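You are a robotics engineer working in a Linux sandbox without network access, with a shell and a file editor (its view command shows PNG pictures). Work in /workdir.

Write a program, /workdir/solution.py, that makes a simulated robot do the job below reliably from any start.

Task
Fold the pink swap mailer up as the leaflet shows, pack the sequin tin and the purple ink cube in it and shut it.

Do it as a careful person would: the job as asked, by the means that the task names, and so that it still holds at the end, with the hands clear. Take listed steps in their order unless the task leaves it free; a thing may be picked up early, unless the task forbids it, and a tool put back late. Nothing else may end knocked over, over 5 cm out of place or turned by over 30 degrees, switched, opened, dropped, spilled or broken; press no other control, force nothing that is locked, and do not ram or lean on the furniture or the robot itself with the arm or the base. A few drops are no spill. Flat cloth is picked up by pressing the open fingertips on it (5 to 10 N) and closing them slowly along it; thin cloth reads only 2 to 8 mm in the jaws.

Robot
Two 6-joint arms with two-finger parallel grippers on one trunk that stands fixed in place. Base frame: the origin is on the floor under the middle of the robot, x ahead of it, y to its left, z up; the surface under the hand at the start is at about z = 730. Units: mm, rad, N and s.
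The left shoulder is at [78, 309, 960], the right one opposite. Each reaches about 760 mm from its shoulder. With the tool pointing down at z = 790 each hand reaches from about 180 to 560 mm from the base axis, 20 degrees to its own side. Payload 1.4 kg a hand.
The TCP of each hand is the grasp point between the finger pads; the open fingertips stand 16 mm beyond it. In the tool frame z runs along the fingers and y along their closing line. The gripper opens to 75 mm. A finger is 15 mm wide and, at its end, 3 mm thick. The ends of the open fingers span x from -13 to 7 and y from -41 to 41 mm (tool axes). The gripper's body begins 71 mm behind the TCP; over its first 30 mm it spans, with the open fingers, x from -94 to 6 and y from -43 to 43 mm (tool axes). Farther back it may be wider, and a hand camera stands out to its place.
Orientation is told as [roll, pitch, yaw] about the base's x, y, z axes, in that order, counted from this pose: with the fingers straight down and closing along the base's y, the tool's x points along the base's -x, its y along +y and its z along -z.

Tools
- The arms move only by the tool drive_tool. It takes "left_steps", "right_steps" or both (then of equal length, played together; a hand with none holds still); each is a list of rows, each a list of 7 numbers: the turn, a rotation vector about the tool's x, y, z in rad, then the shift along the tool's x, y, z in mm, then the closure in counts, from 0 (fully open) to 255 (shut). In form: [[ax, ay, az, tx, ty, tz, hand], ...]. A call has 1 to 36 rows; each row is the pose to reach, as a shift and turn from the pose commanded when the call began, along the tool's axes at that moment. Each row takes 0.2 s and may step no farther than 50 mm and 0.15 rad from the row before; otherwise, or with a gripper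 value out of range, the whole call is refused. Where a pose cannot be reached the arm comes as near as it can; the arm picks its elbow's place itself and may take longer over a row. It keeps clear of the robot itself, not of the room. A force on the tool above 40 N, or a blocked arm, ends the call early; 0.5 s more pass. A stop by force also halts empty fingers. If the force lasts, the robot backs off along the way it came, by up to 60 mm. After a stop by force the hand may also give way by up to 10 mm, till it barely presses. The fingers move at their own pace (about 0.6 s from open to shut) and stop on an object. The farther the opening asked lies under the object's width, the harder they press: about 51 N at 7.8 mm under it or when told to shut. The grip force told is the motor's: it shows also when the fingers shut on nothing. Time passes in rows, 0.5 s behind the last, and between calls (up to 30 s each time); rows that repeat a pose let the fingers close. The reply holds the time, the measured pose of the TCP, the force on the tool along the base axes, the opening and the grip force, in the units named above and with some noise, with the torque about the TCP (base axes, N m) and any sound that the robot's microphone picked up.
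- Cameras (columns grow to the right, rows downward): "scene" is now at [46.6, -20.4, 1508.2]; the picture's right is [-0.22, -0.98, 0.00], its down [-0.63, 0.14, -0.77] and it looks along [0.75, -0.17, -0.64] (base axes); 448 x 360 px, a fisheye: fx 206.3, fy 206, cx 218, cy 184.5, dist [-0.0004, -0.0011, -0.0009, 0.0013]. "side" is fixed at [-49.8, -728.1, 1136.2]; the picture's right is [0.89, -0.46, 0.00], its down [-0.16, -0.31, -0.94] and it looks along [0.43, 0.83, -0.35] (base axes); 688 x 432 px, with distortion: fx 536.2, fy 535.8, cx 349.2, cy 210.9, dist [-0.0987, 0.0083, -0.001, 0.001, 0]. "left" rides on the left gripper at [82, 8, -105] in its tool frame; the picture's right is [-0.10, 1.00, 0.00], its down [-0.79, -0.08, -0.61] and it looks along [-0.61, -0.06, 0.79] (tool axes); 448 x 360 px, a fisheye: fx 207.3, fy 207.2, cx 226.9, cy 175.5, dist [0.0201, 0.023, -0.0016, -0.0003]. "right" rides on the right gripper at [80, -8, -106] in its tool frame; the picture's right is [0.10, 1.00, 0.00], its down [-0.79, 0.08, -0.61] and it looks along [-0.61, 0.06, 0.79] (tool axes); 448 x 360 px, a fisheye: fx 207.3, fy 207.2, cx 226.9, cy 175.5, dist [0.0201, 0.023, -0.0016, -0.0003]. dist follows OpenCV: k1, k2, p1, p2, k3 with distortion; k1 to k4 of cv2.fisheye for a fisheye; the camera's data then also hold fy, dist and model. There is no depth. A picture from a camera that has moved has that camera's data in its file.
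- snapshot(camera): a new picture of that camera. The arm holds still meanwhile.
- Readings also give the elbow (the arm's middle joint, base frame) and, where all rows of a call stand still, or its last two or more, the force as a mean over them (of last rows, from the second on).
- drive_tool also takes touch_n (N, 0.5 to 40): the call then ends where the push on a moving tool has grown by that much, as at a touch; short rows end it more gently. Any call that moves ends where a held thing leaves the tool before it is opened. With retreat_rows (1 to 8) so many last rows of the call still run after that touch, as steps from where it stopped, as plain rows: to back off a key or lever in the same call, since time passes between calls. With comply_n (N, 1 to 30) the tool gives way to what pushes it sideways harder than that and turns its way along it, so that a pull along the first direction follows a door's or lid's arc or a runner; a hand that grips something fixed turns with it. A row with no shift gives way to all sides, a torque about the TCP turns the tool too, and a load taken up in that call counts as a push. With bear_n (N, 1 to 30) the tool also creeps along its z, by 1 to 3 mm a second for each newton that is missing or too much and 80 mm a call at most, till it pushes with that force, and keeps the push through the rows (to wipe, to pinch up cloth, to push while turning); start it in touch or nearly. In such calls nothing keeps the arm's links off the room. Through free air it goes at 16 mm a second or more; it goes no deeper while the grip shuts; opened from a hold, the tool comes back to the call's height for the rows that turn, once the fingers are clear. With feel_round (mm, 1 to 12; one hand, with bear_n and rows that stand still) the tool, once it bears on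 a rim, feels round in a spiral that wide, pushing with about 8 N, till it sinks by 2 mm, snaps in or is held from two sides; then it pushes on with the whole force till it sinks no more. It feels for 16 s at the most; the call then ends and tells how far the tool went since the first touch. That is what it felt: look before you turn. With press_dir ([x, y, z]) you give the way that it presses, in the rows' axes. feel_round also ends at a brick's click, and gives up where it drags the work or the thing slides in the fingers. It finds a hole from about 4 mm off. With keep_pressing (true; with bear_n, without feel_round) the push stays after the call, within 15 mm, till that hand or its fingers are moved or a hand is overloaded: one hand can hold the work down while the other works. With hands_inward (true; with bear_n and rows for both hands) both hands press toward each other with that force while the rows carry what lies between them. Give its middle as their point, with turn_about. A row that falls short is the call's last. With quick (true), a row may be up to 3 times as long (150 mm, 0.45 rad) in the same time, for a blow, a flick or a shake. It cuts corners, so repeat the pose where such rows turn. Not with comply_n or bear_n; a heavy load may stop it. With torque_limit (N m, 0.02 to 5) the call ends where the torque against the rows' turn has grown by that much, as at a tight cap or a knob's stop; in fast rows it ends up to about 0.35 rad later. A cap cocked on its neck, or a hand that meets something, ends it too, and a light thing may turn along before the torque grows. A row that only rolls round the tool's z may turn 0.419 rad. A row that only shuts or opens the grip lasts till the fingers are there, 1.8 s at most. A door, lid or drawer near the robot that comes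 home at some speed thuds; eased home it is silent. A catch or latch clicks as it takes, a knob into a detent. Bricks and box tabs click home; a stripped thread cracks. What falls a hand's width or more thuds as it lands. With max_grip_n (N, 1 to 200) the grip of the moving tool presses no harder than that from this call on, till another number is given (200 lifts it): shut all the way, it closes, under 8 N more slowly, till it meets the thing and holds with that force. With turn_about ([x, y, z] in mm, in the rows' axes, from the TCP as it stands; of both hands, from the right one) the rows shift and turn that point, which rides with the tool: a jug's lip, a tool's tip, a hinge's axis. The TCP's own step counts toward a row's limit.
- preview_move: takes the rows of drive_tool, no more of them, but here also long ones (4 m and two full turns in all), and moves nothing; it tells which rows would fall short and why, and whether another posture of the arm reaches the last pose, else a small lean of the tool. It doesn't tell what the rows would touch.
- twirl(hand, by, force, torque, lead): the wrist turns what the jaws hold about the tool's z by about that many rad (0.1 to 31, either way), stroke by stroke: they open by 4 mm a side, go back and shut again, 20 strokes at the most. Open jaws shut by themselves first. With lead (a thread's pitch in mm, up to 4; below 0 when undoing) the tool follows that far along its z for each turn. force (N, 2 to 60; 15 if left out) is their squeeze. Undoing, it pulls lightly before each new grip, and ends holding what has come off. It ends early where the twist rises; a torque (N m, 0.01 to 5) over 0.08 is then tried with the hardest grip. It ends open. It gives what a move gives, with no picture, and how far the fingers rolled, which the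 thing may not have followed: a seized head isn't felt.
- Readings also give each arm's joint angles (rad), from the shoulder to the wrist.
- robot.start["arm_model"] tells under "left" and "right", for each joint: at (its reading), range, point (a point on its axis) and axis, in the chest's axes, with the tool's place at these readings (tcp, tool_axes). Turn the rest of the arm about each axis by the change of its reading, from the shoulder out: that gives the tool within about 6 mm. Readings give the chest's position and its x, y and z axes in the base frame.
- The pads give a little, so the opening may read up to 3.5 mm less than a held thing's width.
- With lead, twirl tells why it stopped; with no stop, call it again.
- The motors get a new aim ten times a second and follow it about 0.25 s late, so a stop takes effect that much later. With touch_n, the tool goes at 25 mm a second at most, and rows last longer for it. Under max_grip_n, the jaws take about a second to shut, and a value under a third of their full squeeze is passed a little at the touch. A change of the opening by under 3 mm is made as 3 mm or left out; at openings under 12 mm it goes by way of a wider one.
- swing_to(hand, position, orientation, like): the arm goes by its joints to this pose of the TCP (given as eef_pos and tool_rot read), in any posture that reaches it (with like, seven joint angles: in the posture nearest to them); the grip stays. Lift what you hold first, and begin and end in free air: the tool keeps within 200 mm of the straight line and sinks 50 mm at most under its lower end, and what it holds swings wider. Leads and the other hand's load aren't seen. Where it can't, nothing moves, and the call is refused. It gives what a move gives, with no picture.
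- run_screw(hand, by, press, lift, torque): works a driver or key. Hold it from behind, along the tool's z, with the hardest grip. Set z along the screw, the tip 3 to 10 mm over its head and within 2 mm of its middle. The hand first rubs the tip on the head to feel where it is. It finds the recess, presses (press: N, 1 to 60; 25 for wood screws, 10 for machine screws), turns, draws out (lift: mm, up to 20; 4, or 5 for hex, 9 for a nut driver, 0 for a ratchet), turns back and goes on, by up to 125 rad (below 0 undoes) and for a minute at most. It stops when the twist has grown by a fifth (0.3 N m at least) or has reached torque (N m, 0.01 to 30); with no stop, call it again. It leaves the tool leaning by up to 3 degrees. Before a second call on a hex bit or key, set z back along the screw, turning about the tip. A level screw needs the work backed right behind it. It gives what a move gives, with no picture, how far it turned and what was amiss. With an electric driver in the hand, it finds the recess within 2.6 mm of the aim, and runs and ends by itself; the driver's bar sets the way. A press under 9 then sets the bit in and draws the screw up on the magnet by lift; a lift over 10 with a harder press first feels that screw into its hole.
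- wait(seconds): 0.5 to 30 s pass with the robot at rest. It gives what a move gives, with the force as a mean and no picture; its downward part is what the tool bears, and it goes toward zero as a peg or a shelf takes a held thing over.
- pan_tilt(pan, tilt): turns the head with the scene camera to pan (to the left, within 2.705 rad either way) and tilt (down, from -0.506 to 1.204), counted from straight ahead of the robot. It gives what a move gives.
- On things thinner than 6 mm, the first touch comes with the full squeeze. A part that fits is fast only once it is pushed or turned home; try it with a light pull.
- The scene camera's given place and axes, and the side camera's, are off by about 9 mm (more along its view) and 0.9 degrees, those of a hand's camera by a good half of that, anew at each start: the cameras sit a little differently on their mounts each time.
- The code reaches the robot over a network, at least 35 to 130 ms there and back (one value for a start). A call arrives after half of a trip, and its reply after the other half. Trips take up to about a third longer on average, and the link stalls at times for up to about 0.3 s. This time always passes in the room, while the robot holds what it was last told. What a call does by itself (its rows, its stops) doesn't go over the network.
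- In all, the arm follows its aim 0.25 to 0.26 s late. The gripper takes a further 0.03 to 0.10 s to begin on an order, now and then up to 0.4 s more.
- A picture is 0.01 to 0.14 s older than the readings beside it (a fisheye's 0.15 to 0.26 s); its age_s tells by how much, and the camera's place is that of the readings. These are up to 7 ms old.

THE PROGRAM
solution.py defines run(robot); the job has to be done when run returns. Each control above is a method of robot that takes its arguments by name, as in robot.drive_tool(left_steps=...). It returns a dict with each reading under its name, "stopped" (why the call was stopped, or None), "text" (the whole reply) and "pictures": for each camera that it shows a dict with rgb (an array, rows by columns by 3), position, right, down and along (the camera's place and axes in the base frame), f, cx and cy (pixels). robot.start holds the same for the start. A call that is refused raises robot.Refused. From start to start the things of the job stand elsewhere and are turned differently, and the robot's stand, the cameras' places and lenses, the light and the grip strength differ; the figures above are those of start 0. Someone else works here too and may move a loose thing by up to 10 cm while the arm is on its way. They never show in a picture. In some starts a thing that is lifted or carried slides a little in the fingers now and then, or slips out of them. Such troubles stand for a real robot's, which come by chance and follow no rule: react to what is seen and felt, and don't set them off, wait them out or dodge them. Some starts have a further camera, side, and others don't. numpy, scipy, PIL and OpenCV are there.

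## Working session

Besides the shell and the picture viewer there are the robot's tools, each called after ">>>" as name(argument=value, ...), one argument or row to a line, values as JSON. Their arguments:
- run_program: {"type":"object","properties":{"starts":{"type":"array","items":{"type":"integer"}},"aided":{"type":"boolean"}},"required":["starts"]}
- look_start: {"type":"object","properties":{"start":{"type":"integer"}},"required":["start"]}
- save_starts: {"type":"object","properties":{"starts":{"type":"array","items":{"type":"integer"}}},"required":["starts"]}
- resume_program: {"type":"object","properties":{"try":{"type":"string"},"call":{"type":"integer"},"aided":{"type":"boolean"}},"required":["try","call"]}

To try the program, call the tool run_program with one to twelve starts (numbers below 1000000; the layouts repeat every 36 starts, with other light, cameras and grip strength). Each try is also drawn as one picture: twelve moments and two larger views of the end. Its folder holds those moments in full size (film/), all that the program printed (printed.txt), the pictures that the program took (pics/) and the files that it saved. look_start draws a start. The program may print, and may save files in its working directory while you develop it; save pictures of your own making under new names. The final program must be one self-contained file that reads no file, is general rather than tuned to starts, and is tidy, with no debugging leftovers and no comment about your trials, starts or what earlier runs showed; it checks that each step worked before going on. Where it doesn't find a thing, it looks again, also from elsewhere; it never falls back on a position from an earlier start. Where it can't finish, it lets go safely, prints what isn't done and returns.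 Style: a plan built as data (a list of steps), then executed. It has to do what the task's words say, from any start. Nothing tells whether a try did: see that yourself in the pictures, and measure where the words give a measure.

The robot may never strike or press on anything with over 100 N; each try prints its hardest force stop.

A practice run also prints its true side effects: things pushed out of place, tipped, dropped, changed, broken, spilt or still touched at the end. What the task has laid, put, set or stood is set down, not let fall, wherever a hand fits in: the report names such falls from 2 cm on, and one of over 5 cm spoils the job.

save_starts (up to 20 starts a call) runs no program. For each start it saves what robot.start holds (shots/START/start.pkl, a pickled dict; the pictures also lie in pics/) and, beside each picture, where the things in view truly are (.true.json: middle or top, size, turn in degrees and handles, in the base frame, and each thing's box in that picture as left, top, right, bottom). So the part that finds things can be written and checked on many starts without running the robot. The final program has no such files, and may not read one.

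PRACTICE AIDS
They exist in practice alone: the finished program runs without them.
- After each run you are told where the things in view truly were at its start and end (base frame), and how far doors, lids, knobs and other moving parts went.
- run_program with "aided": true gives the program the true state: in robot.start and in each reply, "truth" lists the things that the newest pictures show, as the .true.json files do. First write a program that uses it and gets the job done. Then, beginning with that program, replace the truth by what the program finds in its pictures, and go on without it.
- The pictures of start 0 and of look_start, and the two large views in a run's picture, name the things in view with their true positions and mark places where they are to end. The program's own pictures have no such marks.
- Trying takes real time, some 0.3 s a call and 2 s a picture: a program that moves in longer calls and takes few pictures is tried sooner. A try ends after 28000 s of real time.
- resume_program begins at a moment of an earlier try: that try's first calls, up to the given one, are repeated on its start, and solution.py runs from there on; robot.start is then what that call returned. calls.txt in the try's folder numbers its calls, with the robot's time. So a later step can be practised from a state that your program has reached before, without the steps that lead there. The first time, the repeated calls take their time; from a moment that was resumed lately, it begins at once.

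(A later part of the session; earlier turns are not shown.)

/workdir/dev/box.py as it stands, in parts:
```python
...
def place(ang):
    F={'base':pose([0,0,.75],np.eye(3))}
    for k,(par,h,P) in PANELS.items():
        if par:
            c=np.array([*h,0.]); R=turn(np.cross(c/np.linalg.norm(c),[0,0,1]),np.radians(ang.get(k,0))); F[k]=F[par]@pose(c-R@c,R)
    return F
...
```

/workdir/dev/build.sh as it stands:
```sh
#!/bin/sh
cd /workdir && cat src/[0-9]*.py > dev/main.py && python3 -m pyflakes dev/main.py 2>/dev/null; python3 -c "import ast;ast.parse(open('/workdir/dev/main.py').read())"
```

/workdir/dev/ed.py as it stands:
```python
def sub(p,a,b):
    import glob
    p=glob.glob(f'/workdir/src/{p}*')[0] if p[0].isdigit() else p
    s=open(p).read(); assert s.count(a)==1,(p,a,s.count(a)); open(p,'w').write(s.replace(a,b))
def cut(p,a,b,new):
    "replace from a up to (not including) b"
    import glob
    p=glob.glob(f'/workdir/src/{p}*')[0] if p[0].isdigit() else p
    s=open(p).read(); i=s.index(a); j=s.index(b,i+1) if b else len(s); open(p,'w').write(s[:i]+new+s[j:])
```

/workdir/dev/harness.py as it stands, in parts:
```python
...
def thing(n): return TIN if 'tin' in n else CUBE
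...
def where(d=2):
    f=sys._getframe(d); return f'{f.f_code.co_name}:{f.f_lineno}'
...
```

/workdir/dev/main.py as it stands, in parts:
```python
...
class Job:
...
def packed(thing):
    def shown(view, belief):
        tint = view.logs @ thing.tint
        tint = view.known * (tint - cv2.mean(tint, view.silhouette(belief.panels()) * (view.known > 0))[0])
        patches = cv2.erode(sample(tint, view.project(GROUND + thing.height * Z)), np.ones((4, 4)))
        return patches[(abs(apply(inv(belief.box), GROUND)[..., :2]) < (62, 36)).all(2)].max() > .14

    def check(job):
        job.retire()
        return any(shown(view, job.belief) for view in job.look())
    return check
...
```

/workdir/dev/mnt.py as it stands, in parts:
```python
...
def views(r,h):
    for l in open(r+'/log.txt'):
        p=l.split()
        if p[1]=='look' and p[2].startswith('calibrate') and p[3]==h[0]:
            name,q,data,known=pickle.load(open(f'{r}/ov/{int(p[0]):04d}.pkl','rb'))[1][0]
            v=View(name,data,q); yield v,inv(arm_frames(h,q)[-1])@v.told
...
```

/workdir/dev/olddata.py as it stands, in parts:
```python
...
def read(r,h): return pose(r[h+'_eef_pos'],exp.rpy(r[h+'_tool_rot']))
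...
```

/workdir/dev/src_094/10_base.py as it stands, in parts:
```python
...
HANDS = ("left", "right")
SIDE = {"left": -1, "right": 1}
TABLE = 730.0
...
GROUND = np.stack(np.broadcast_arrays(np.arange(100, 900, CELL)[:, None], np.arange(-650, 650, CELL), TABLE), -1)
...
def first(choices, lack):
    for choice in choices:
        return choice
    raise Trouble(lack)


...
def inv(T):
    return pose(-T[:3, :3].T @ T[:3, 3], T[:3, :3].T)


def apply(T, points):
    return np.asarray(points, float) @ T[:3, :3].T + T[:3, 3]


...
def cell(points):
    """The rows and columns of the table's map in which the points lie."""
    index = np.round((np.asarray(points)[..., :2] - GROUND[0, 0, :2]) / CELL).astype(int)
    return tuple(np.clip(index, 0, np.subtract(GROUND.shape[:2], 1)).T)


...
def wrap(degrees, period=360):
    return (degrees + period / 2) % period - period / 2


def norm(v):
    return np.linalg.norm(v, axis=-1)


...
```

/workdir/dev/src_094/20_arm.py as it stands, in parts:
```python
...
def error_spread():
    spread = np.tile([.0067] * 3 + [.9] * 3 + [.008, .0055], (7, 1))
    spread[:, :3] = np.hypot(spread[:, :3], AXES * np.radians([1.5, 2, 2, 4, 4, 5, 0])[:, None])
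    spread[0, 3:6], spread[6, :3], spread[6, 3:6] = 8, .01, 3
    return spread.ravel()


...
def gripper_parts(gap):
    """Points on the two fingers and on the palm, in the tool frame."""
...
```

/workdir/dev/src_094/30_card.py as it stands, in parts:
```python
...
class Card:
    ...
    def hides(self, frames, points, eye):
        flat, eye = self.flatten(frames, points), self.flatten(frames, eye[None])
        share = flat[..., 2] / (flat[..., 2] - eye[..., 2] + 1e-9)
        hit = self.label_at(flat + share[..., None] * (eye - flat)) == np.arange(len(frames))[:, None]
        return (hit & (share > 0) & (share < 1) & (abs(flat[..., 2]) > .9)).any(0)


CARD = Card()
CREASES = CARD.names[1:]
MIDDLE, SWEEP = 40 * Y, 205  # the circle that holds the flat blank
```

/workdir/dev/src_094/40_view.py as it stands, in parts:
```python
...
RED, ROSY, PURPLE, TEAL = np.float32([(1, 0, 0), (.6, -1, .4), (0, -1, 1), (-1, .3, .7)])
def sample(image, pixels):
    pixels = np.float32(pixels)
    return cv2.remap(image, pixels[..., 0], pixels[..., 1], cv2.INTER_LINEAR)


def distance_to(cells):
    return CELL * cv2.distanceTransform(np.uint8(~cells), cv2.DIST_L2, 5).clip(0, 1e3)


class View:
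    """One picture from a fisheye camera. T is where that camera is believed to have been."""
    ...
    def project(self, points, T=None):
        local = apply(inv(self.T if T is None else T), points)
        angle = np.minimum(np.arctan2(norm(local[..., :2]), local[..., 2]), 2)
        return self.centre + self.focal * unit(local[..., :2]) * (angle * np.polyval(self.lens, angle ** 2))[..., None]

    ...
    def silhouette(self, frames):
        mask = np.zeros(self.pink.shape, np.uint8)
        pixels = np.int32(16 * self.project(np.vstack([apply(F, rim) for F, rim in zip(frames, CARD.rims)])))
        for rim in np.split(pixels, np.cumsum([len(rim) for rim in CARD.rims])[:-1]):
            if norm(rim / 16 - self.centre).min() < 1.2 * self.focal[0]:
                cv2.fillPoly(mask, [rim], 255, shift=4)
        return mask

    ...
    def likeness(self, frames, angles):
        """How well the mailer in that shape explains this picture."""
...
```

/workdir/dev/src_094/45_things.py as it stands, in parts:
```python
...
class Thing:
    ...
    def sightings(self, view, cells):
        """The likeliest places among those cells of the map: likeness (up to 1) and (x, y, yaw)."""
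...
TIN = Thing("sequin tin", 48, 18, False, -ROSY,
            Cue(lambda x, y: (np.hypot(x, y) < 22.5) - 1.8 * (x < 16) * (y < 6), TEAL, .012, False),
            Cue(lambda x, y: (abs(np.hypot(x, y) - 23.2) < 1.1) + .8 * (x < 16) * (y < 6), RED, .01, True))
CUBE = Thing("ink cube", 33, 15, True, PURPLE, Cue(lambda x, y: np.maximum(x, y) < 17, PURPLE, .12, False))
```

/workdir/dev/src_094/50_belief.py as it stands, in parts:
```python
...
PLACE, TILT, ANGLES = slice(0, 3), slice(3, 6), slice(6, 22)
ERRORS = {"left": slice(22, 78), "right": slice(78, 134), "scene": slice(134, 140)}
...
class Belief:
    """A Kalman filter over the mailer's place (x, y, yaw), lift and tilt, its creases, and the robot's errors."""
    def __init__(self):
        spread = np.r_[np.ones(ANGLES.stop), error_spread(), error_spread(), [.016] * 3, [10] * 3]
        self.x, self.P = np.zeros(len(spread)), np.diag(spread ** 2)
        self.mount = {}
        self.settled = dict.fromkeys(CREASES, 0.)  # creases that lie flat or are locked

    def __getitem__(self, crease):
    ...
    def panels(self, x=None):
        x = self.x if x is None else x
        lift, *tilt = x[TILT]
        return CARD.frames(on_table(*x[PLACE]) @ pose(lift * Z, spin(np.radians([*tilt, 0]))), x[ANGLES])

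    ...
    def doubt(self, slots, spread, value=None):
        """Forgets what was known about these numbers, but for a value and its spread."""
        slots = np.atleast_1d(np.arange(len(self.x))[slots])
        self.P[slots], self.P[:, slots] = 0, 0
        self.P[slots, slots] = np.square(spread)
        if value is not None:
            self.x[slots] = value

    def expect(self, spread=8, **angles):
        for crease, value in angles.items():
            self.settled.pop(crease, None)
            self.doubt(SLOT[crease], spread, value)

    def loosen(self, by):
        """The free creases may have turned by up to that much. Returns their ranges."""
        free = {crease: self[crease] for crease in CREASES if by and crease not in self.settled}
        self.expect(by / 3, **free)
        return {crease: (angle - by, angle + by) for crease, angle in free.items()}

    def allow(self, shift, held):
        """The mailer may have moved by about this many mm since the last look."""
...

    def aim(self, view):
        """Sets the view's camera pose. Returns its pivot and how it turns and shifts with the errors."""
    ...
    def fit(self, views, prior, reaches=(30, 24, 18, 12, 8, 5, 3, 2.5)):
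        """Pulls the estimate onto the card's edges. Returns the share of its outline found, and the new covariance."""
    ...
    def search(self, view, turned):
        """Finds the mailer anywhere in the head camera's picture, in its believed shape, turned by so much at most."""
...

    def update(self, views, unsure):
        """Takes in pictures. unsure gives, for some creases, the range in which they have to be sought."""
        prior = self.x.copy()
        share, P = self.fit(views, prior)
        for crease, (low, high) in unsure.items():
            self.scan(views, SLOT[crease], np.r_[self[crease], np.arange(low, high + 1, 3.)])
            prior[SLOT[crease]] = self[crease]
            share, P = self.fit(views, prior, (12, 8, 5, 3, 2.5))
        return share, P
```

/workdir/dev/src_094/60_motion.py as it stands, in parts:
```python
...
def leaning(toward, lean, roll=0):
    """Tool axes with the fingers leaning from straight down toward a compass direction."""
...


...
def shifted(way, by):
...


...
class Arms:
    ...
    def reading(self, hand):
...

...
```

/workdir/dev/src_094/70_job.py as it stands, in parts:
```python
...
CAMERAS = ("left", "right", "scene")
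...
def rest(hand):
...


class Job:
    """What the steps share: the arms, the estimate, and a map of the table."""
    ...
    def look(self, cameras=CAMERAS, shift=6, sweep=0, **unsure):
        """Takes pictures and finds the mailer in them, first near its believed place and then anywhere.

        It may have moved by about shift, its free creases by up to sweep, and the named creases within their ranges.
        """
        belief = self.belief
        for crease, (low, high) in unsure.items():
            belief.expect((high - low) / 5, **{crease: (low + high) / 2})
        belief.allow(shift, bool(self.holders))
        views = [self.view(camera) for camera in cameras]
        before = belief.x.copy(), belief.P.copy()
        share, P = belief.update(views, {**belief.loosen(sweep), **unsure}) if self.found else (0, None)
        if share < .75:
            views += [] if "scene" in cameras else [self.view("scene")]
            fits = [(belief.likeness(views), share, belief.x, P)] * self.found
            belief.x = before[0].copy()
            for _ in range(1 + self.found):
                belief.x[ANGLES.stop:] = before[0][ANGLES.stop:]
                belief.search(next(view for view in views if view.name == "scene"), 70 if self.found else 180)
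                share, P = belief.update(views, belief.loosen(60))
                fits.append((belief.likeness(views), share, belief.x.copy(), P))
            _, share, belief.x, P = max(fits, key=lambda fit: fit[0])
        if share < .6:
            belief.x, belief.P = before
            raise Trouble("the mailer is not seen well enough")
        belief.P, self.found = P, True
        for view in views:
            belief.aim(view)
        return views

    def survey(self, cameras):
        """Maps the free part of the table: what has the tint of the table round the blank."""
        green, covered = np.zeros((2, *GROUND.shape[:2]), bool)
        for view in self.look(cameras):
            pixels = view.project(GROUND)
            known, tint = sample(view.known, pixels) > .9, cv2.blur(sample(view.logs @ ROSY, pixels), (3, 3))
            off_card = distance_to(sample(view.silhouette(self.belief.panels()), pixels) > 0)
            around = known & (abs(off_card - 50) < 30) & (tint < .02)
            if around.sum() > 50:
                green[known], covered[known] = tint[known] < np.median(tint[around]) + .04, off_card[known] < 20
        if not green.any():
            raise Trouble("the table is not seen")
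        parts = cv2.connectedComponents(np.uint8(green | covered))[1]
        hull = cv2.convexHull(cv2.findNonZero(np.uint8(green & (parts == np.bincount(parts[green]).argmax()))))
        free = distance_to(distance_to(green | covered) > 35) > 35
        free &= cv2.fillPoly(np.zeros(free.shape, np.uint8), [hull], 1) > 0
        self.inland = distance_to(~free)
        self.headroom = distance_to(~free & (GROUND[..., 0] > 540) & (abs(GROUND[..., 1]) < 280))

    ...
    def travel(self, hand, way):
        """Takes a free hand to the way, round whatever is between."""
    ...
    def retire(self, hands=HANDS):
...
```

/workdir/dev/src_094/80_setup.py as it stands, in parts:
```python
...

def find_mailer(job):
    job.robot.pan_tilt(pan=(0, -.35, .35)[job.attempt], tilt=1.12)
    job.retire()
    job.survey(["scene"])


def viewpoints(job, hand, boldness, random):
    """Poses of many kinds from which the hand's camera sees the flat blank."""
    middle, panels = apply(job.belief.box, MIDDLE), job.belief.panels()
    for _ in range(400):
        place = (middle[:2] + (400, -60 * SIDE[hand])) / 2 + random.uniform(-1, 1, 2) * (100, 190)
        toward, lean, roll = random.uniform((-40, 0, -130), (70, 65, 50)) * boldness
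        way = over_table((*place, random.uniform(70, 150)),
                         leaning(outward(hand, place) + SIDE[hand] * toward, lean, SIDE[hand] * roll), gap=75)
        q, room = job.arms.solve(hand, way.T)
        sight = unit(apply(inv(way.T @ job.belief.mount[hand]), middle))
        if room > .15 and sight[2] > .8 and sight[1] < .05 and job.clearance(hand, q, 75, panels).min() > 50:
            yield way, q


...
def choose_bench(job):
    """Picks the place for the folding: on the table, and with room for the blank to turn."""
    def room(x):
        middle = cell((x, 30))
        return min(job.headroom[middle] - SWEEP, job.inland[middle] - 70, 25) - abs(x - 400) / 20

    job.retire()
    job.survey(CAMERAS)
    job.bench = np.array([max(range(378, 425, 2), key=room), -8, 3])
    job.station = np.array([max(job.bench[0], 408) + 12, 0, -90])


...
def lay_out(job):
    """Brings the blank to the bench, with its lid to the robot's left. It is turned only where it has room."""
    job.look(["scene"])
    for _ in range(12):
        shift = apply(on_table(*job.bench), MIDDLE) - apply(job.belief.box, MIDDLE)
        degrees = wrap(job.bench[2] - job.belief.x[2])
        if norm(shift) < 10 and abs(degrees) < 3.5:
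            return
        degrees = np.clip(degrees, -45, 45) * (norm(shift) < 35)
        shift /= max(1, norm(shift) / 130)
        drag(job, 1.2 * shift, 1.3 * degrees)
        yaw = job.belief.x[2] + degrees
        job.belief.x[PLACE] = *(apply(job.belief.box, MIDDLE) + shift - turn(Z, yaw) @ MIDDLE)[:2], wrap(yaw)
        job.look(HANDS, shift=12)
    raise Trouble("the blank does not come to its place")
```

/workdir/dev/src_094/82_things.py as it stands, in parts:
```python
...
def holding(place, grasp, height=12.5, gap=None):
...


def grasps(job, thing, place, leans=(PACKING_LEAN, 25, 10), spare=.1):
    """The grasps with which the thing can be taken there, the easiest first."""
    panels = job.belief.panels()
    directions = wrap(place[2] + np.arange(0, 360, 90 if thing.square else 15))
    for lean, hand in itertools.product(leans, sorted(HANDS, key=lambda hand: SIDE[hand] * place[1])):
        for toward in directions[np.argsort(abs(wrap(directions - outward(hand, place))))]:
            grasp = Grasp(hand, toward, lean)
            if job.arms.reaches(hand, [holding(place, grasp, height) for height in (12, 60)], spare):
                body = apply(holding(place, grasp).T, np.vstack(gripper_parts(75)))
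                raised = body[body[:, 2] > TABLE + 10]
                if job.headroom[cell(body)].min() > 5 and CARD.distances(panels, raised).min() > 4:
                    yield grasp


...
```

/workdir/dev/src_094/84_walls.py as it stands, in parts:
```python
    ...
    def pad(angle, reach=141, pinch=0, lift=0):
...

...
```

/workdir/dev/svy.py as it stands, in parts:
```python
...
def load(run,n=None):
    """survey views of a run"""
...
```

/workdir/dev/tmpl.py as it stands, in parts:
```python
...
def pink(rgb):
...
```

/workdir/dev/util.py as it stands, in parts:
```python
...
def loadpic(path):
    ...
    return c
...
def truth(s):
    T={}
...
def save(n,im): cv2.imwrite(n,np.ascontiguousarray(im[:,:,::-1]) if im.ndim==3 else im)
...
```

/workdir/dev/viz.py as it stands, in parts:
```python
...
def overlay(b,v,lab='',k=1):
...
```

```bash
cd /workdir && python3 - <<'E'
from PIL import Image, ImageDraw
import glob
L=[p for p in sorted(glob.glob('runs/094_start1304/pics/*_scene.png'))][-14:-2]
W=Image.new('RGB',(6*220,2*170))
for i,p in enumerate(L):
    im=Image.open(p).convert('RGB').crop((185,130,295,215)).resize((220,170),Image.BICUBIC); ImageDraw.Draw(im).text((2,2),p[-13:-10],fill='blue'); W.paste(im,(i%6*220,i//6*170))
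W.save('/tmp/b.png')
E
sed -n 450,500p runs/094_start1304/calls.txt | awk '{printf "%s:%s:%s ",$1,$2,substr($4,1,1)}'; grep -n "def search" -A18 src/50_belief.py | head -5; cat dev/viz.py | head -30
```

```text
450:802.6:s 451:803.5:s 452:804.4:s 453:808.2:d 454:809.6:w 455:809.7:s 456:814.9:d 457:816.5:d 458:822.7:d 459:826.3:d 460:827.9:d 461:829.5:d 462:830.6:d 463:832.9:d 464:834.3:w 465:834.3:s 466:837.2:d 467:838.8:d 468:845.0:d 469:847.4:d 470:848.8:w 471:848.8:s 472:848.9:s 473:851.6:d 474:853.6:d 475:855.2:d 476:856.8:d 477:860.1:d 478:861.5:w 479:861.6:s 480:861.7:s 481:861.8:s 482:870.8:d 483:872.1:w 484:872.2:s 485:877.4:d 486:879.0:d 487:882.4:d 488:886.5:d 489:888.1:d 490:889.7:d 491:890.9:d 492:893.0:d 493:894.4:w 494:894.4:s 495:897.3:d 496:898.9:d 497:902.1:d 498:904.5:d 499:905.8:w 500:905.9:s 143:    def search(self, view, turned):
144-        """Finds the mailer anywhere in the head camera's picture, in its believed shape, turned by so much at most."""
145-        self.aim(view)
146-        ground = view.project(GROUND)
147-        seen, best = np.pad(sample(view.pink * view.known, ground), 60), None
import os; os.environ['OPENBLAS_NUM_THREADS']='1'
from main import *
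from util import save,grid,loadpic,truth
np.set_printoptions(precision=1,suppress=True,linewidth=200)
def overlay(b,v,lab='',k=1):
    b.aim(v); F=b.panels(); e=v.edges(F,b.x[ANGLES],v.silhouette(F)); im=np.uint8(255*(v.rgb/255.)**.75)
    im[...,2]=np.where(v.known>0,im[...,2],np.maximum(im[...,2],110))
    A=np.array([[-k,0,447*k],[0,-k,359*k]],float)
    if v.name=='scene': c=v.project(F[0,:3,3]+[0,0,30]); A=np.array([[2.6,0,224-2.6*c[0]],[0,2.6,180-2.6*c[1]]])*k
    im=cv2.warpAffine(im,A,(int(448*k),int(360*k)),flags=cv2.INTER_CUBIC)
    if len(e.pixel):
      off,pl=v.seek(e,3)
      for p,o,s in zip(e.pixel@A[:,:2].T+A[:,2],off,pl): cv2.circle(im,tuple(np.int32(p*16).tolist()),14,(0,255,0) if s>.25 and abs(o)<1.5 else (0,0,255),-1,cv2.LINE_AA,4)
    cv2.putText(im,lab,(4,16),0,.5,(255,255,0),2); return im
```

View /tmp/b.png

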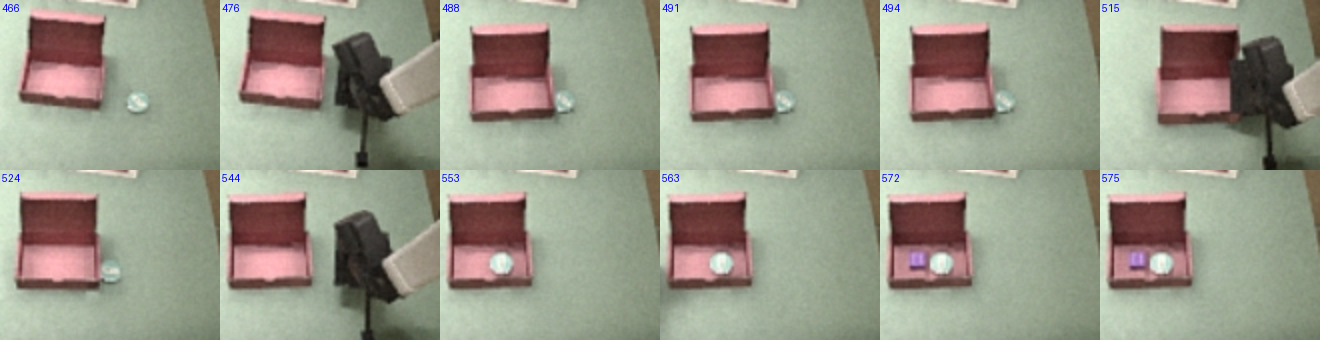

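```bash
cd /workdir && ls runs/094_start1304/pics | grep right.png | awk -F_ '$1>440 && $1<550 {printf "%s ",$1}'; python3 - <<'E'
from PIL import Image, ImageDraw
import glob
L=[p for p in sorted(glob.glob('runs/094_start1304/pics/*_right.png')) if 467<int(p[-13:-10])<546]
import json
L=[p for p in L if json.load(open(p[:-3]+'json'))['position'][2]<980]
print([p[-13:-10] for p in L])
W=Image.new('RGB',(4*336,2*270))
for i,p in enumerate(L[:8]):
    im=Image.open(p).convert('RGB').rotate(180).resize((336,270),Image.BICUBIC); ImageDraw.Draw(im).text((2,2),p[-13:-10],fill='yellow'); W.paste(im,(i%4*336,i//4*270))
W.save('/tmp/b.png')
E
```

```text
442 446 459 462 465 469 475 487 490 493 497 507 514 523 527 537 543 ['469', '475', '497', '507', '514', '527', '537', '543']
```

View /tmp/b.png

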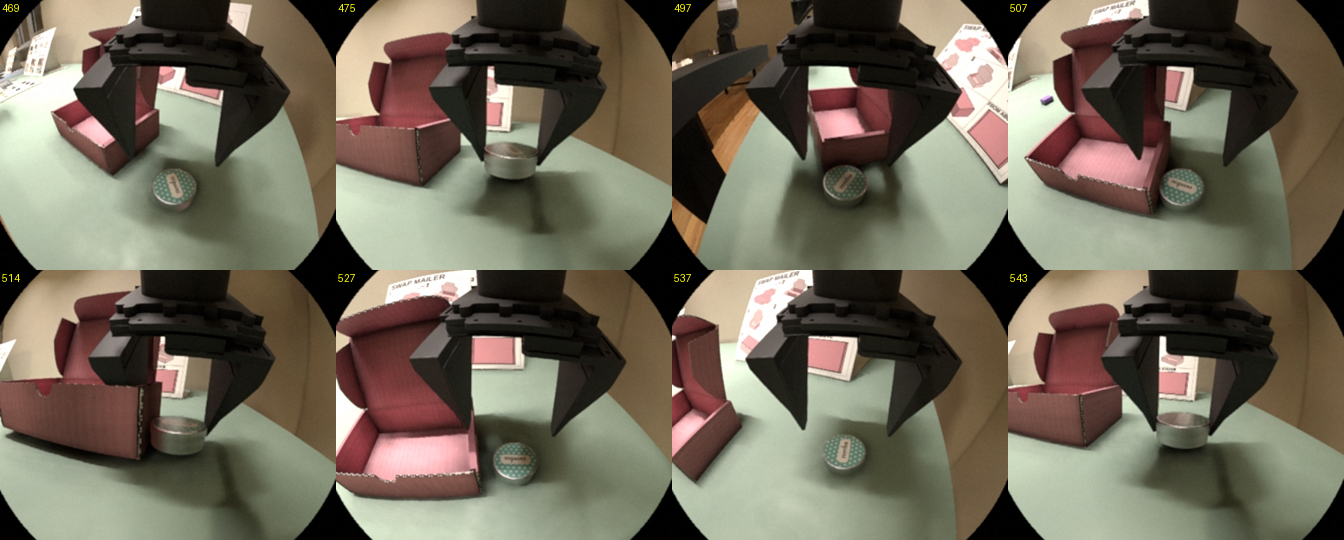

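```bash
cd /workdir && python3 - <<'E'
import sys; sys.path.insert(0,'dev')
from ed import *
sub('82','''                body = apply(holding(place, grasp).T, np.vstack(gripper_parts(75)))
''','''                body = apply(holding(place, grasp).T, closing)
''')
sub('82','''    directions = wrap(place[2]''','''    closing = np.vstack([np.vstack(gripper_parts(gap)) for gap in range(75, thing.width, -12)])
    directions = wrap(place[2]''')
sub('30','''        return (hit & (share > 0) & (share < 1) & (abs(flat[..., 2]) > .9)).any(0)
''','''        return (hit & (share > 0) & (share < 1) & (abs(flat[..., 2]) > .9)).any(0)

    def shadow(self, frames, eye):
        """The cells of the table's map that the card hides from the eye."""
        cells = np.zeros(GROUND.shape[:2], np.float32)
        for F, rim in zip(frames, self.rims):
            rays = apply(F, rim) - eye
            rows, columns = cell(eye + rays * (eye[2] - TABLE) / np.maximum(-rays[:, 2:], 1))
            cv2.fillPoly(cells, [np.int32(np.c_[columns, rows])], 1)
        return cells
''')
cut('50','    def search(','    def update(','''    def search(self, views, turned):
        """Finds the mailer anywhere in these pictures, in its believed shape, turned by so much at most."""
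        for view in views:
            self.aim(view)
        maps = [np.pad(sample(view.pink * view.known, view.project(GROUND)), 60) for view in views]
        x, (row, column), places = self.x.copy(), cell((400, 0)), []
        for yaw in wrap(self.x[2] + np.arange(-turned, turned, 5)):
            x[PLACE], scores = (*GROUND[row, column, :2], yaw), 0
            for view, seen in zip(views, maps):
                shape = CARD.shadow(self.panels(x), view.T[:3, 3])[row - 60:row + 61, column - 60:column + 61]
                scores += cv2.matchTemplate(seen, shape - .6 * cv2.GaussianBlur(shape, (0, 0), 5), cv2.TM_CCORR)
            _, score, _, (j, i) = cv2.minMaxLoc(scores)
            places.append((score, *GROUND[i, j, :2], yaw))
        self.doubt(PLACE, [12, 12, 5], max(places)[1:])

''')
cut('70','        if share < .75:','        if share < .6:','''        if share < .75:
            views += [] if "scene" in cameras else [self.view("scene")]
            fits = [(belief.likeness(views), share, belief.x, P)] * self.found
            for guides in [views[-1:], views] + [[view] for view in views[:-1]]:
                belief.x = before[0].copy()
                for _ in range(1 + self.found):
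                    belief.x[ANGLES.stop:] = before[0][ANGLES.stop:]
                    belief.search(guides, 70 if self.found else 180)
                    share, P = belief.update(views, belief.loosen(60))
                    fits.append((belief.likeness(views), share, belief.x.copy(), P))
                _, share, belief.x, P = max(fits, key=lambda fit: fit[0])
                if share >= .75:
                    break
''')
E
sh dev/build.sh; sed -n 1,40p dev/util.py; cat runs/094_start1045/pics/015_left.json | tr -d ' \n' | cut -c1-600; ls runs/093_start32/ov | head -30 | tr '\n' ' '
```

```text
import numpy as np, cv2, json, glob, pickle
from scipy.spatial.transform import Rotation as Rot
np.set_printoptions(precision=2,suppress=True,linewidth=200)
def loadpic(path):
    c=json.load(open(path.replace('.png','.json')))
    c={k:(np.array(v) if isinstance(v,list) else v) for k,v in c.items()}
    c['rgb']=cv2.imread(path)[:,:,::-1].copy()
    return c
def camT(c):
    T=np.eye(4); M=np.array([c['right'],c['down'],c['along']]).T
    u,_,v=np.linalg.svd(M); T[:3,:3]=u@v; T[:3,3]=c['position']; return T
def projc(c,P):
    P=np.asarray(P,float); x,y,z=P[...,0],P[...,1],P[...,2]; k=c['dist']
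    if c['model']=='fisheye':
        r=np.hypot(x,y)+1e-9; t=np.arctan2(r,z); t2=t*t
        d=t*(1+t2*(k[0]+t2*(k[1]+t2*(k[2]+t2*k[3]))))/r
        u,v=x*d,y*d
    else:
        a,b=x/z,y/z; r2=a*a+b*b; d=1+r2*(k[0]+r2*(k[1]+r2*k[4]))
        u=a*d+2*k[2]*a*b+k[3]*(r2+2*a*a); v=b*d+k[2]*(r2+2*b*b)+2*k[3]*a*b
    return np.stack([c['f']*u+c['cx'],c['fy']*v+c['cy']],-1)
def proj(c,P,T=None):
    T=camT(c) if T is None else T
    return projc(c,(np.asarray(P,float)-T[:3,3])@T[:3,:3])
def rayc(c,uv):
    uv=np.asarray(uv,float).reshape(-1,2); K=np.array([[c['f'],0,c['cx']],[0,c['fy'],c['cy']],[0,0,1]])
    if c['model']=='fisheye':
        a=(uv-[c['cx'],c['cy']])/[c['f'],c['fy']]; d=np.linalg.norm(a,axis=1)+1e-12; t=d.copy(); k=c['dist']
        for _ in range(20): t2=t*t; t=d/(1+t2*(k[0]+t2*(k[1]+t2*(k[2]+t2*k[3]))))
        return np.c_[a/d[:,None]*np.sin(t)[:,None],np.cos(t)]
    a=cv2.undistortPoints(uv[:,None],K,c['dist'])[:,0]; a=np.c_[a,np.ones(len(a))]
    return a/np.linalg.norm(a,axis=1)[:,None]
def onplane(c,uv,z,T=None):
    T=camT(c) if T is None else T
    d=rayc(c,uv)@T[:3,:3].T
    return T[:3,3]+d*((z-T[2,3])/d[:,2])[:,None]
def truth(s):
    T={}
    for f in glob.glob(f'/workdir/shots/{s}/pics/*.true.json'):
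        for t in json.load(open(f))['things']: T[t['name']]=t
{"position":[211.3,407.8,1037.1],"right":[0.0958,0.9954,0.0113],"down":[0.728,-0.0779,0.6811],"along":[0.6789,-0.057,-0.732],"f":207.3,"cx":226.9,"cy":175.5,"fy":207.2,"dist":[0.0201,0.023,-0.0016,-0.0003],"model":"fisheye","age_s":0.223}
0005.jpg 0005.pkl 0009.jpg 0009.pkl 0012.jpg 0012.pkl 0015.jpg 0015.pkl 0018.jpg 0018.pkl 0021.jpg 0021.pkl 0027.jpg 0027.pkl 0030.jpg 0030.pkl 0033.jpg 0033.pkl 0036.jpg 0036.pkl 0039.jpg 0039.pkl 0044.jpg 0044.pkl 0068.jpg 0068.pkl 0074.jpg 0074.pkl 0080.jpg 0080.pkl 
```

```bash
cd /workdir && cat > dev/first.py <<'E'
"""offline test of the first look: python3 dev/first.py rest|glare|start"""
import sys; sys.path.insert(0,'/workdir/dev')
from viz import *
import pickle,glob,re,time,json
S0=pickle.load(open('shots/0/start.pkl','rb'))
class Fake:
    def __init__(s,start): s.start=start
    def wait(s,**k): return s.start
    def snapshot(s,camera): return s.start
j0=Job(Fake(S0)); MOUNT={h:inv(j0.arms.reading(h))@View(h,S0['pictures'][h]).told for h in HANDS}
def mk(pics):
    st={'pictures':pics}
    for h in HANDS:
        T=View(h,pics[h]).told@inv(MOUNT[h]); st[h+'_eef_pos']=T[:3,3]; st[h+'_finger_gap']=74.9
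        st[h+'_tool_rot']=Rotation.from_matrix(T[:3,:3]@leaning(0,0).T).as_euler('xyz')
    return st
def glare(d,k):
    v=View('scene',d); c=v.project(np.array([520,150,730.])); r,cc=np.indices(v.pink.shape)
    lin=(d['rgb']/255.)**2.2; g=np.median(sample(np.float32(lin[...,1]),v.project(GROUND[60:85,80:180])))
    lin=lin*.6/g+k*np.exp(-((cc-c[0])**2/2/45**2+(r-c[1])**2/2/32**2))[...,None]
    return {**d,'rgb':np.uint8(255*np.clip(lin,0,1)**(1/2.2))}
def sets(kind):
    if kind=='start':
        for n in range(2000,2100):
            yield n,pickle.load(open(f'shots/{n}/start.pkl','rb'))
    else:
        for d in sorted(glob.glob('runs/09[34]_*')+glob.glob('runs/089_*')):
            sc=sorted(glob.glob(d+'/pics/*_scene.png'))[1:]
            n=next(n for n in [int(p[-13:-10]) for p in sc] if glob.glob(d+'/pics/%03d_right.png'%(n-1)))
            pics={c:loadpic(sorted(p for p in glob.glob(d+f'/pics/*_{c}.png') if int(p.split('/')[-1][:3])<=n)[-1]) for c in CAMERAS}
            if kind=='glare': pics['scene']=glare(pics['scene'],1.1)
            yield int(d.split('start')[1]),mk(pics)
if __name__=='__main__':
  out=[]; t0=time.time()
  for n,st in sets(sys.argv[1]):
    m=truth(n%36).get('pink swap mailer'); tr=[*m['centre'][:2],m['yaw']]
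    def err(b): d=b.x[PLACE]-tr; return norm(d[:2]),abs(wrap(d[2]))
    job=Job(Fake(st)); V=[job.view(c) for c in CAMERAS]; row=''
    for g in ([V[2]],V,[V[0]],[V[1]]):
        b=Belief(); b.mount=job.belief.mount; b.allow(6,False); b.search(g,180); sh,_=b.update(V,{}); e=err(b); ok=e[0]<30 and e[1]<5
        row+=' %s%.2f'%('+' if ok else '-',sh); out.append((ok,sh))
    try: job.look(); e=err(job.belief)
    except Trouble: e=(999,999)
    if e[0]>22 or e[1]>4 or any(not o and s>.65 for o,s in out[-4:]) or max(s for o,s in out[-4:])<.9 or n==1045: print(n,row,'final %.0f %.1f'%e)
  o=np.array(out).reshape(-1,4,2); print(len(o),'right',o[...,0].sum(0),'right&>.9',((o[...,0]>0)&(o[...,1]>.9)).sum(0),'t %.0f'%(time.time()-t0))
E
(python3 dev/first.py rest > /tmp/r1; python3 dev/first.py glare >> /tmp/r1) & python3 dev/first.py start > /tmp/r2; wait; cat /tmp/r1; cat /tmp/r2 | tail -30
```

```text
70  -0.24 +0.72 -0.74 -0.23 final 39 4.0
1045  -0.39 +0.95 +0.95 +0.95 final 7 0.6
36 right [34. 36. 35. 35.] right&>.9 [34 35 35 35] t 60
32  -0.21 +0.90 +0.89 +0.89 final 2 0.4
32  -0.23 +0.89 +0.89 +0.89 final 3 0.3
70  +0.70 +0.74 +0.75 -0.23 final 20 3.2
1045  +0.94 +0.93 +0.94 +0.94 final 8 0.7
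36 right [27. 35. 36. 34.] right&>.9 [26 32 33 32] t 62
2012  +0.88 +0.87 +0.88 +0.88 final 4 0.2
100 right [100. 100. 100. 100.] right&>.9 [98 98 97 96] t 155
```

```bash
cd /workdir && grep -h "look" runs/093_start70/log.txt | head -14 | cut -c1-90; cat > dev/lost.py <<'E'
"""offline test of finding a displaced mailer again"""
import sys; sys.path.insert(0,'/workdir/dev')
from viz import *
import pickle,glob,time,copy
rng=np.random.default_rng(int(sys.argv[1])); F=sorted(glob.glob('runs/093_*/ov/0*.pkl')); rng.shuffle(F); out=[]; t0=time.time()
for f in F:
    pre,vs,a,k,held,m,tr=pickle.load(open(f,'rb'))
    if len(vs)<3 or not m or int(f[-8:-4])<150 or any(c in CREASES for c in k): continue
    V=[]
    for name,q,data,kn in vs:
        v=View(name,data,q); v.known=np.float32(np.unpackbits(kn)[:v.known.size].reshape(v.known.shape)); V.append(v)
    b0=pickle.loads(pre); b0.allow(6,held); true=b0.x[PLACE].copy(); b0.x[PLACE]+=rng.uniform(-1,1,3)*(70,70,35); row=[]
    for g in ([V[2]],V,[V[0]],[V[1]]):
        b=copy.deepcopy(b0); b.search(g,70); d=b.x[PLACE]-true; row.append((norm(d[:2]),abs(wrap(d[2]))))
    out.append(row)
    if row[1][0]>20 or row[1][1]>8 or row[0][0]>20 or row[0][1]>8: print(f[5:],held,np.round(row).astype(int).tolist())
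o=np.array(out); print(len(o),((o[...,0]<20)&(o[...,1]<8)).sum(0),np.median(o,0).round(1).tolist(),time.time()-t0)
E
python3 dev/lost.py 0 | tail -14
```

```text
5 look survey:922 s [0.99] [490. -27. -65.] d [2.5 9.3 0.1]   
9 look calibrate:1076 l [0.99] [489. -27. -65.] d [1.7 8.7 0.3]   
12 look calibrate:1076 l [1.0] [489. -27. -65.] d [1.9 9.3 0.2]   
15 look calibrate:1076 l [1.0] [489. -27. -65.] d [2.  9.3 0.1]   
18 look calibrate:1076 l [0.99] [488. -27. -65.] d [1.1 9.3 0.2]   
21 look calibrate:1076 l [1.0] [487. -26. -65.] d [ 0.4 10.1  0.4]   
27 look calibrate:1076 r [0.95] [484. -28. -65.] d [-3.1  7.9  0.3]   
30 look calibrate:1076 r [0.99] [483. -28. -65.] d [-3.6  7.9  0.2]   
33 look calibrate:1076 r [0.95] [483. -27. -65.] d [-3.9  8.5  0. ]   
36 look calibrate:1076 r [0.94] [484. -27. -65.] d [-3.   8.8  0.2]   
39 look calibrate:1076 r [0.96] [484. -28. -65.] d [-3.2  8.4  0.2]   
44 look survey:922 lrs [0.94] [481. -29. -65.] d [-5.8  6.9 -0.3]   
68 look lay_out:1126 s [0.95] [482. -29. -65.] d [-4.8  7.4 -0.4]   
74 look lay_out:1137 lr [1.0] [340.  16. -67.] d [-3.3  6.4  0.8]   
120 [120 120 120 116] [[6.4, 1.4], [7.1, 1.4], [9.2, 2.0], [9.4, 2.6]] 43.37619733810425
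```

```bash
cd /workdir && cat > /tmp/t.py <<'E'
import sys; sys.path.insert(0,'/workdir/dev')
from first import *
st=next(s for n,s in sets('rest') if n==70)
job=Job(Fake(st)); V=[job.view(c) for c in CAMERAS]; b=job.belief; b.allow(6,False); b.x[PLACE]=487,-36,-65
A=[overlay(b,v,'true place, no errors') for v in V]
for g in ([V[2]],V,[V[0]],[V[1]]): b.search(g,180); print(b.x[PLACE])
save('/tmp/b.png',np.hstack(A))
E
python3 /tmp/t.py
```

```text
[885. 130. -55.]
[540. -35. -60.]
[545. -40. -60.]
[ 770.  295. -170.]
```

View /tmp/b.png

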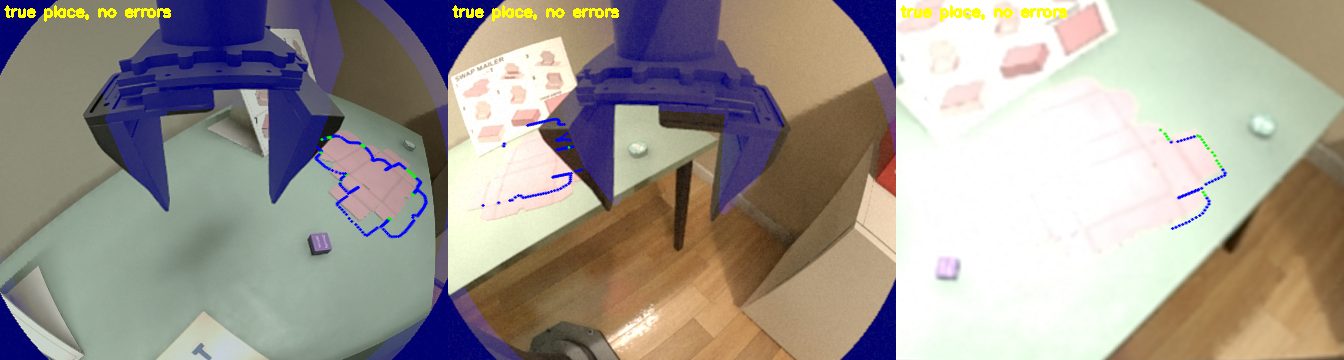

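```bash
cd /workdir && ls -d runs/089_* runs/093_* | tr '\n' ' '; for d in runs/0[89][39]_start70; do echo; echo $d; ls $d/pics | grep png | head -24 | tr '\n' ' '; done; python3 - <<'E'
from PIL import Image, ImageDraw
import glob
d='runs/093_start70/pics/'
L=sorted(glob.glob(d+'*_scene.png'))
L=L[:3]+L[-1:]
W=Image.new('RGB',(4*336,270))
for i,p in enumerate(L):
    im=Image.open(p).convert('RGB').resize((336,270),Image.BICUBIC); ImageDraw.Draw(im).text((2,2),p[-13:-10],fill='yellow'); W.paste(im,(i%4*336,i//4*270))
W.save('/tmp/b.png')
E
```

```text
runs/089_start234 runs/089_start29 runs/089_start30 runs/089_start31 runs/089_start32 runs/089_start33 runs/089_start35 runs/089_start38 runs/089_start40 runs/089_start43 runs/089_start44 runs/089_start532 runs/093_start32 runs/093_start42 runs/093_start45 runs/093_start532 runs/093_start56 runs/093_start70 runs/093_start71 runs/093_start73 runs/093_start75 runs/093_start77 runs/093_start96 runs/093_start99 
runs/093_start70
000_left.png 000_right.png 000_scene.png 000_side.png 006_scene.png 007_left.png 011_left.png 014_left.png 018_left.png 022_left.png 026_left.png 030_right.png 034_right.png 038_right.png 042_right.png 045_right.png 049_right.png 053_left.png 054_right.png 055_scene.png 056_left.png 057_right.png 058_scene.png 062_left.png 
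```

View /tmp/b.png

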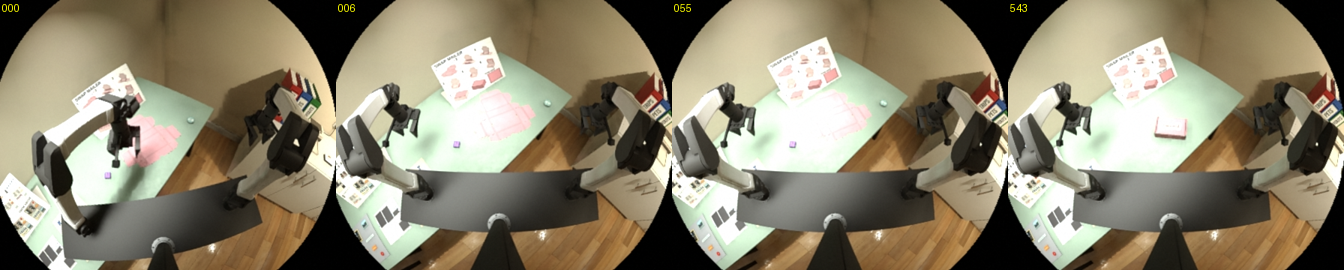

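```bash
cd /workdir && python3 - <<'E'
import sys; sys.path.insert(0,'dev')
from ed import *
sub('70','for guides in [views[-1:], views] + [[view] for view in views[:-1]]:','for guides in [views] + [[view] for view in views]:')
cut('70','    def survey(','        if not green.any():','''    def survey(self):
        """Maps the free part of the table: what has the tint of the table round the blank."""
        green, covered = np.zeros((2, *GROUND.shape[:2]), bool)
        for view in self.look():
            pixels = view.project(GROUND)
            known, tint = sample(view.known, pixels) > .9, cv2.blur(sample(view.logs @ ROSY, pixels), (3, 3))
            washed_out = sample(view.smooth[..., 1], pixels) > 245
            off_card = distance_to(CARD.shadow(self.belief.panels(), view.T[:3, 3]) > 0)
            around = known & (abs(off_card - 50) < 30) & (tint < .02)
            if around.sum() > 50:
                green = green & (washed_out | ~known) | known & (tint < np.median(tint[around]) + .04)
                covered = off_card < 20
''')
cut('80','def find_mailer(','def viewpoints(','''def find_mailer(job):
    """Looks from a new place at each attempt. Of a first fit only the rough place is kept."""
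    job.robot.pan_tilt(pan=(0, -.35, .35)[job.attempt], tilt=1.12)
    job.retire()
    for hand in HANDS if job.attempt else ():
        job.travel(hand, shifted(rest(hand), 100 * job.attempt * SIDE[hand] * Y))
    job.survey()
    job.belief.forget_errors()
    job.retire()


''')
sub('80','job.survey(CAMERAS)','job.survey()')
sub('80','''    job.look(["scene"])
''','''    job.look()
''')
sub('50','''        spread = np.r_[np.ones(ANGLES.stop), error_spread(), error_spread(), [.016] * 3, [10] * 3]
        self.x, self.P = np.zeros(len(spread)), np.diag(spread ** 2)
        self.mount = {}
        self.settled = dict.fromkeys(CREASES, 0.)  # creases that lie flat or are locked
''','''        self.x, self.P = np.zeros(ERRORS["scene"].stop), np.eye(ERRORS["scene"].stop)
        self.mount = {}
        self.settled = dict.fromkeys(CREASES, 0.)  # creases that lie flat or are locked
        self.forget_errors()
''')
sub('50','''    def expect(self''','''    def forget_errors(self):
        self.doubt(slice(ANGLES.stop, None), np.r_[error_spread(), error_spread(), [.016] * 3, [10] * 3], 0)
        self.doubt(PLACE, [20, 20, 4])

    def expect(self''')
E
sh dev/build.sh; cat > dev/pk.py <<'E'
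import sys; sys.path.insert(0,'/workdir/dev')
from viz import *
import pickle,glob,re
def load(f):
    pre,vs,a,k,held,m,tr=pickle.load(open(f,'rb')); V=[]
    for name,q,data,kn in vs:
        v=View(name,data,q); v.known=np.float32(np.unpackbits(kn)[:v.known.size].reshape(v.known.shape)); V.append(v)
    b=pickle.loads(pre); b.allow(6,held); b.update(V,{}); return b,V
def val(view,belief,thing):
    t=view.logs@thing.tint; mean=cv2.mean(t, view.silhouette(belief.panels()) * (view.known > 0))[0]
    ins=(abs(apply(inv(belief.box), GROUND)[..., :2]) < (62, 36)).all(2); px=view.project(GROUND + thing.height * Z)
    rel=cv2.erode(sample(view.known*(t-mean), px), np.ones((4, 4)))[ins].max()
    ab=cv2.erode(sample(np.where(view.known>0,t,-1).astype(np.float32), px), np.ones((4, 4)))[ins].max()
    return rel,ab,next(thing.sightings(view,ins))[0]
if __name__=='__main__':
  R={}
  for d in sorted(sum([glob.glob(f'runs/{r}_*') for r in sys.argv[1:]],[])):
    L=open(d+'/log.txt').read(); mr=re.findall(r'(\d+) look make_room',L); ck=re.findall(r'(\d+) look check',L)
    if not mr or len(ck)<2: continue
    for n,present in ((mr[-1],0),(ck[-1],1)):
        b,V=load(d+'/ov/%04d.pkl'%int(n))
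        for t in (TIN,CUBE): R.setdefault((t.name,present),[]).append((d[5:],[val(v,b,t) for v in V]))
  pickle.dump(R,open('/tmp/pk.pkl','wb'))
  np.set_printoptions(precision=2)
  for k,r in sorted(R.items()):
    A=np.array([x[1] for x in r]); print(k,len(A))
    for i,nm in enumerate(('rel','abs','match')): print('  ',nm,'min',A[...,i].min(0),'med',np.median(A[...,i],0),'max',A[...,i].max(0),'best view: %.2f..%.2f'%(A[...,i].max(1).min(),A[...,i].max()))
E
python3 dev/pk.py 089 093
```

```text
('ink cube', 0) 23
   rel min [0.05 0.04 0.02] med [0.07 0.07 0.05] max [0.1  0.1  0.07] best view: 0.06..0.10
   abs min [-0.03 -0.05 -0.04] med [0.02 0.04 0.02] max [0.14 0.12 0.11] best view: -0.01..0.14
   match min [0.14 0.16 0.15] med [0.16 0.2  0.17] max [0.21 0.22 0.19] best view: 0.16..0.22
('ink cube', 1) 23
   rel min [0.31 0.28 0.29] med [0.39 0.36 0.34] max [0.42 0.41 0.37] best view: 0.35..0.42
   abs min [0.3  0.21 0.26] med [0.35 0.33 0.32] max [0.43 0.42 0.41] best view: 0.31..0.43
   match min [0.58 0.37 0.6 ] med [0.7  0.57 0.63] max [0.74 0.64 0.67] best view: 0.61..0.74
('sequin tin', 0) 23
   rel min [0.06 0.06 0.03] med [0.09 0.08 0.06] max [0.12 0.14 0.12] best view: 0.06..0.14
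   abs min [-0.2  -0.18 -0.19] med [-0.16 -0.15 -0.16] max [-0.12 -0.08 -0.08] best view: -0.18..-0.08
   match min [0.15 0.14 0.15] med [0.19 0.17 0.17] max [0.21 0.22 0.19] best view: 0.16..0.22
('sequin tin', 1) 23
   rel min [0.22 0.2  0.15] med [0.27 0.25 0.25] max [0.28 0.28 0.28] best view: 0.22..0.28
   abs min [-0.01  0.    0.01] med [0.04 0.04 0.05] max [0.08 0.07 0.08] best view: 0.04..0.08
   match min [0.22 0.17 0.24] med [0.29 0.21 0.29] max [0.34 0.3  0.36] best view: 0.26..0.36
```

```bash
cd /workdir && python3 - <<'E'
import sys; sys.path.insert(0,'dev')
from ed import *
cut('99','    def shown(view, belief):','    def check(job):','''    def shown(view, belief):
        """If a patch in the mailer has the thing's tint, and more of it than card has even in glare."""
        tint = view.logs @ thing.tint
        card = cv2.mean(tint, view.silhouette(belief.panels()) * (view.known > 0))[0]
        excess = sample(view.known * (tint - max(card + .14, -.01)), view.project(GROUND + thing.height * Z))
        inside = (abs(apply(inv(belief.box), GROUND)[..., :2]) < (62, 36)).all(2)
        return cv2.erode(excess, np.ones((4, 4)))[inside].max() > 0

''')
E
sh dev/build.sh; awk 'length>120' dev/main.py; grep -n "survey\|\.look\b\|def look" dev/dry.py | head; cat > /tmp/t.py <<'E'
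import sys; sys.path.insert(0,'/workdir/dev')
from first import *
A=[]
for kind in ('rest','glare'):
  for n,st in sets(kind):
    if n not in (70,1045,1341,234): continue
    job=Job(Fake(st)); job.survey(); v=job.view('scene'); im=sample(v.rgb,v.project(GROUND)).copy()
    im[(job.inland>0)&(job.inland<8)]=(0,0,255); im[(job.headroom>0)&(job.headroom<8)]=(255,0,0)
    im=cv2.resize(im[::-1,::-1],None,fx=1.28,fy=1.28); cv2.putText(im,f'{n} {kind}',(4,16),0,.5,(255,255,0),2); A.append(im)
save('/tmp/b.png',np.vstack([np.hstack(A[:4]),np.hstack(A[4:])]))
E
python3 /tmp/t.py; (python3 dev/dry.py "range(0,18)" 1 q > /tmp/d1 2>&1 & python3 dev/dry.py "range(18,36)" 1 q > /tmp/d2 2>&1; wait); cat /tmp/d1 /tmp/d2 | cut -c1-110 | tail -40 | tr '\n' ';'
```

```text
31:    def look(cameras=CAMERAS,shift=0,sweep=0,**u):
36:    job.look=look; job.view=lambda c:pics.__setitem__(0,pics[0]+1)
38:    def survey(c):
40:    job.survey=survey; main.camera_mount=lambda v,p,m,g:b.mount['left']; Thing.sightings=lambda t,v,c:iter([(.9,job.things[t])])
51:    if preset: survey(0); preset(job)
Traceback (most recent call last):;  File "/workdir/dev/dry.py", line 62, in <module>;    for s in eval(a[0]): dry(s,verbose='v' in a,seed=int(a[1]),skip=(1,2,7,8)*('q' in a));                         ~~~^^^^^^^^^^^^^^^^^^^^^^^^^^^^^^^^^^^^^^^^^^^^^^^^^^^^^^^^^^^^^;  File "/workdir/dev/dry.py", line 55, in dry;    try: step.action(job,*step.arguments);         ~~~~~~~~~~~^^^^^^^^^^^^^^^^^^^^^;  File "/workdir/dev/main.py", line 1065, in find_mailer;    job.survey();    ~~~~~~~~~~^^;TypeError: dry.<locals>.survey() missing 1 required positional argument: 'c';Traceback (most recent call last):;  File "/workdir/dev/dry.py", line 62, in <module>;    for s in eval(a[0]): dry(s,verbose='v' in a,seed=int(a[1]),skip=(1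,2,7,8)*('q' in a));                         ~~~^^^^^^^^^^^^^^^^^^^^^^^^^^^^^^^^^^^^^^^^^^^^^^^^^^^^^^^^^^^^^;  File "/workdir/dev/dry.py", line 55, in dry;    try: step.action(job,*step.arguments);         ~~~~~~~~~~~^^^^^^^^^^^^^^^^^^^^^;  File "/workdir/dev/main.py", line 1065, in find_mailer;    job.survey();    ~~~~~~~~~~^^;TypeError: dry.<locals>.survey() missing 1 required positional argument: 'c';
```

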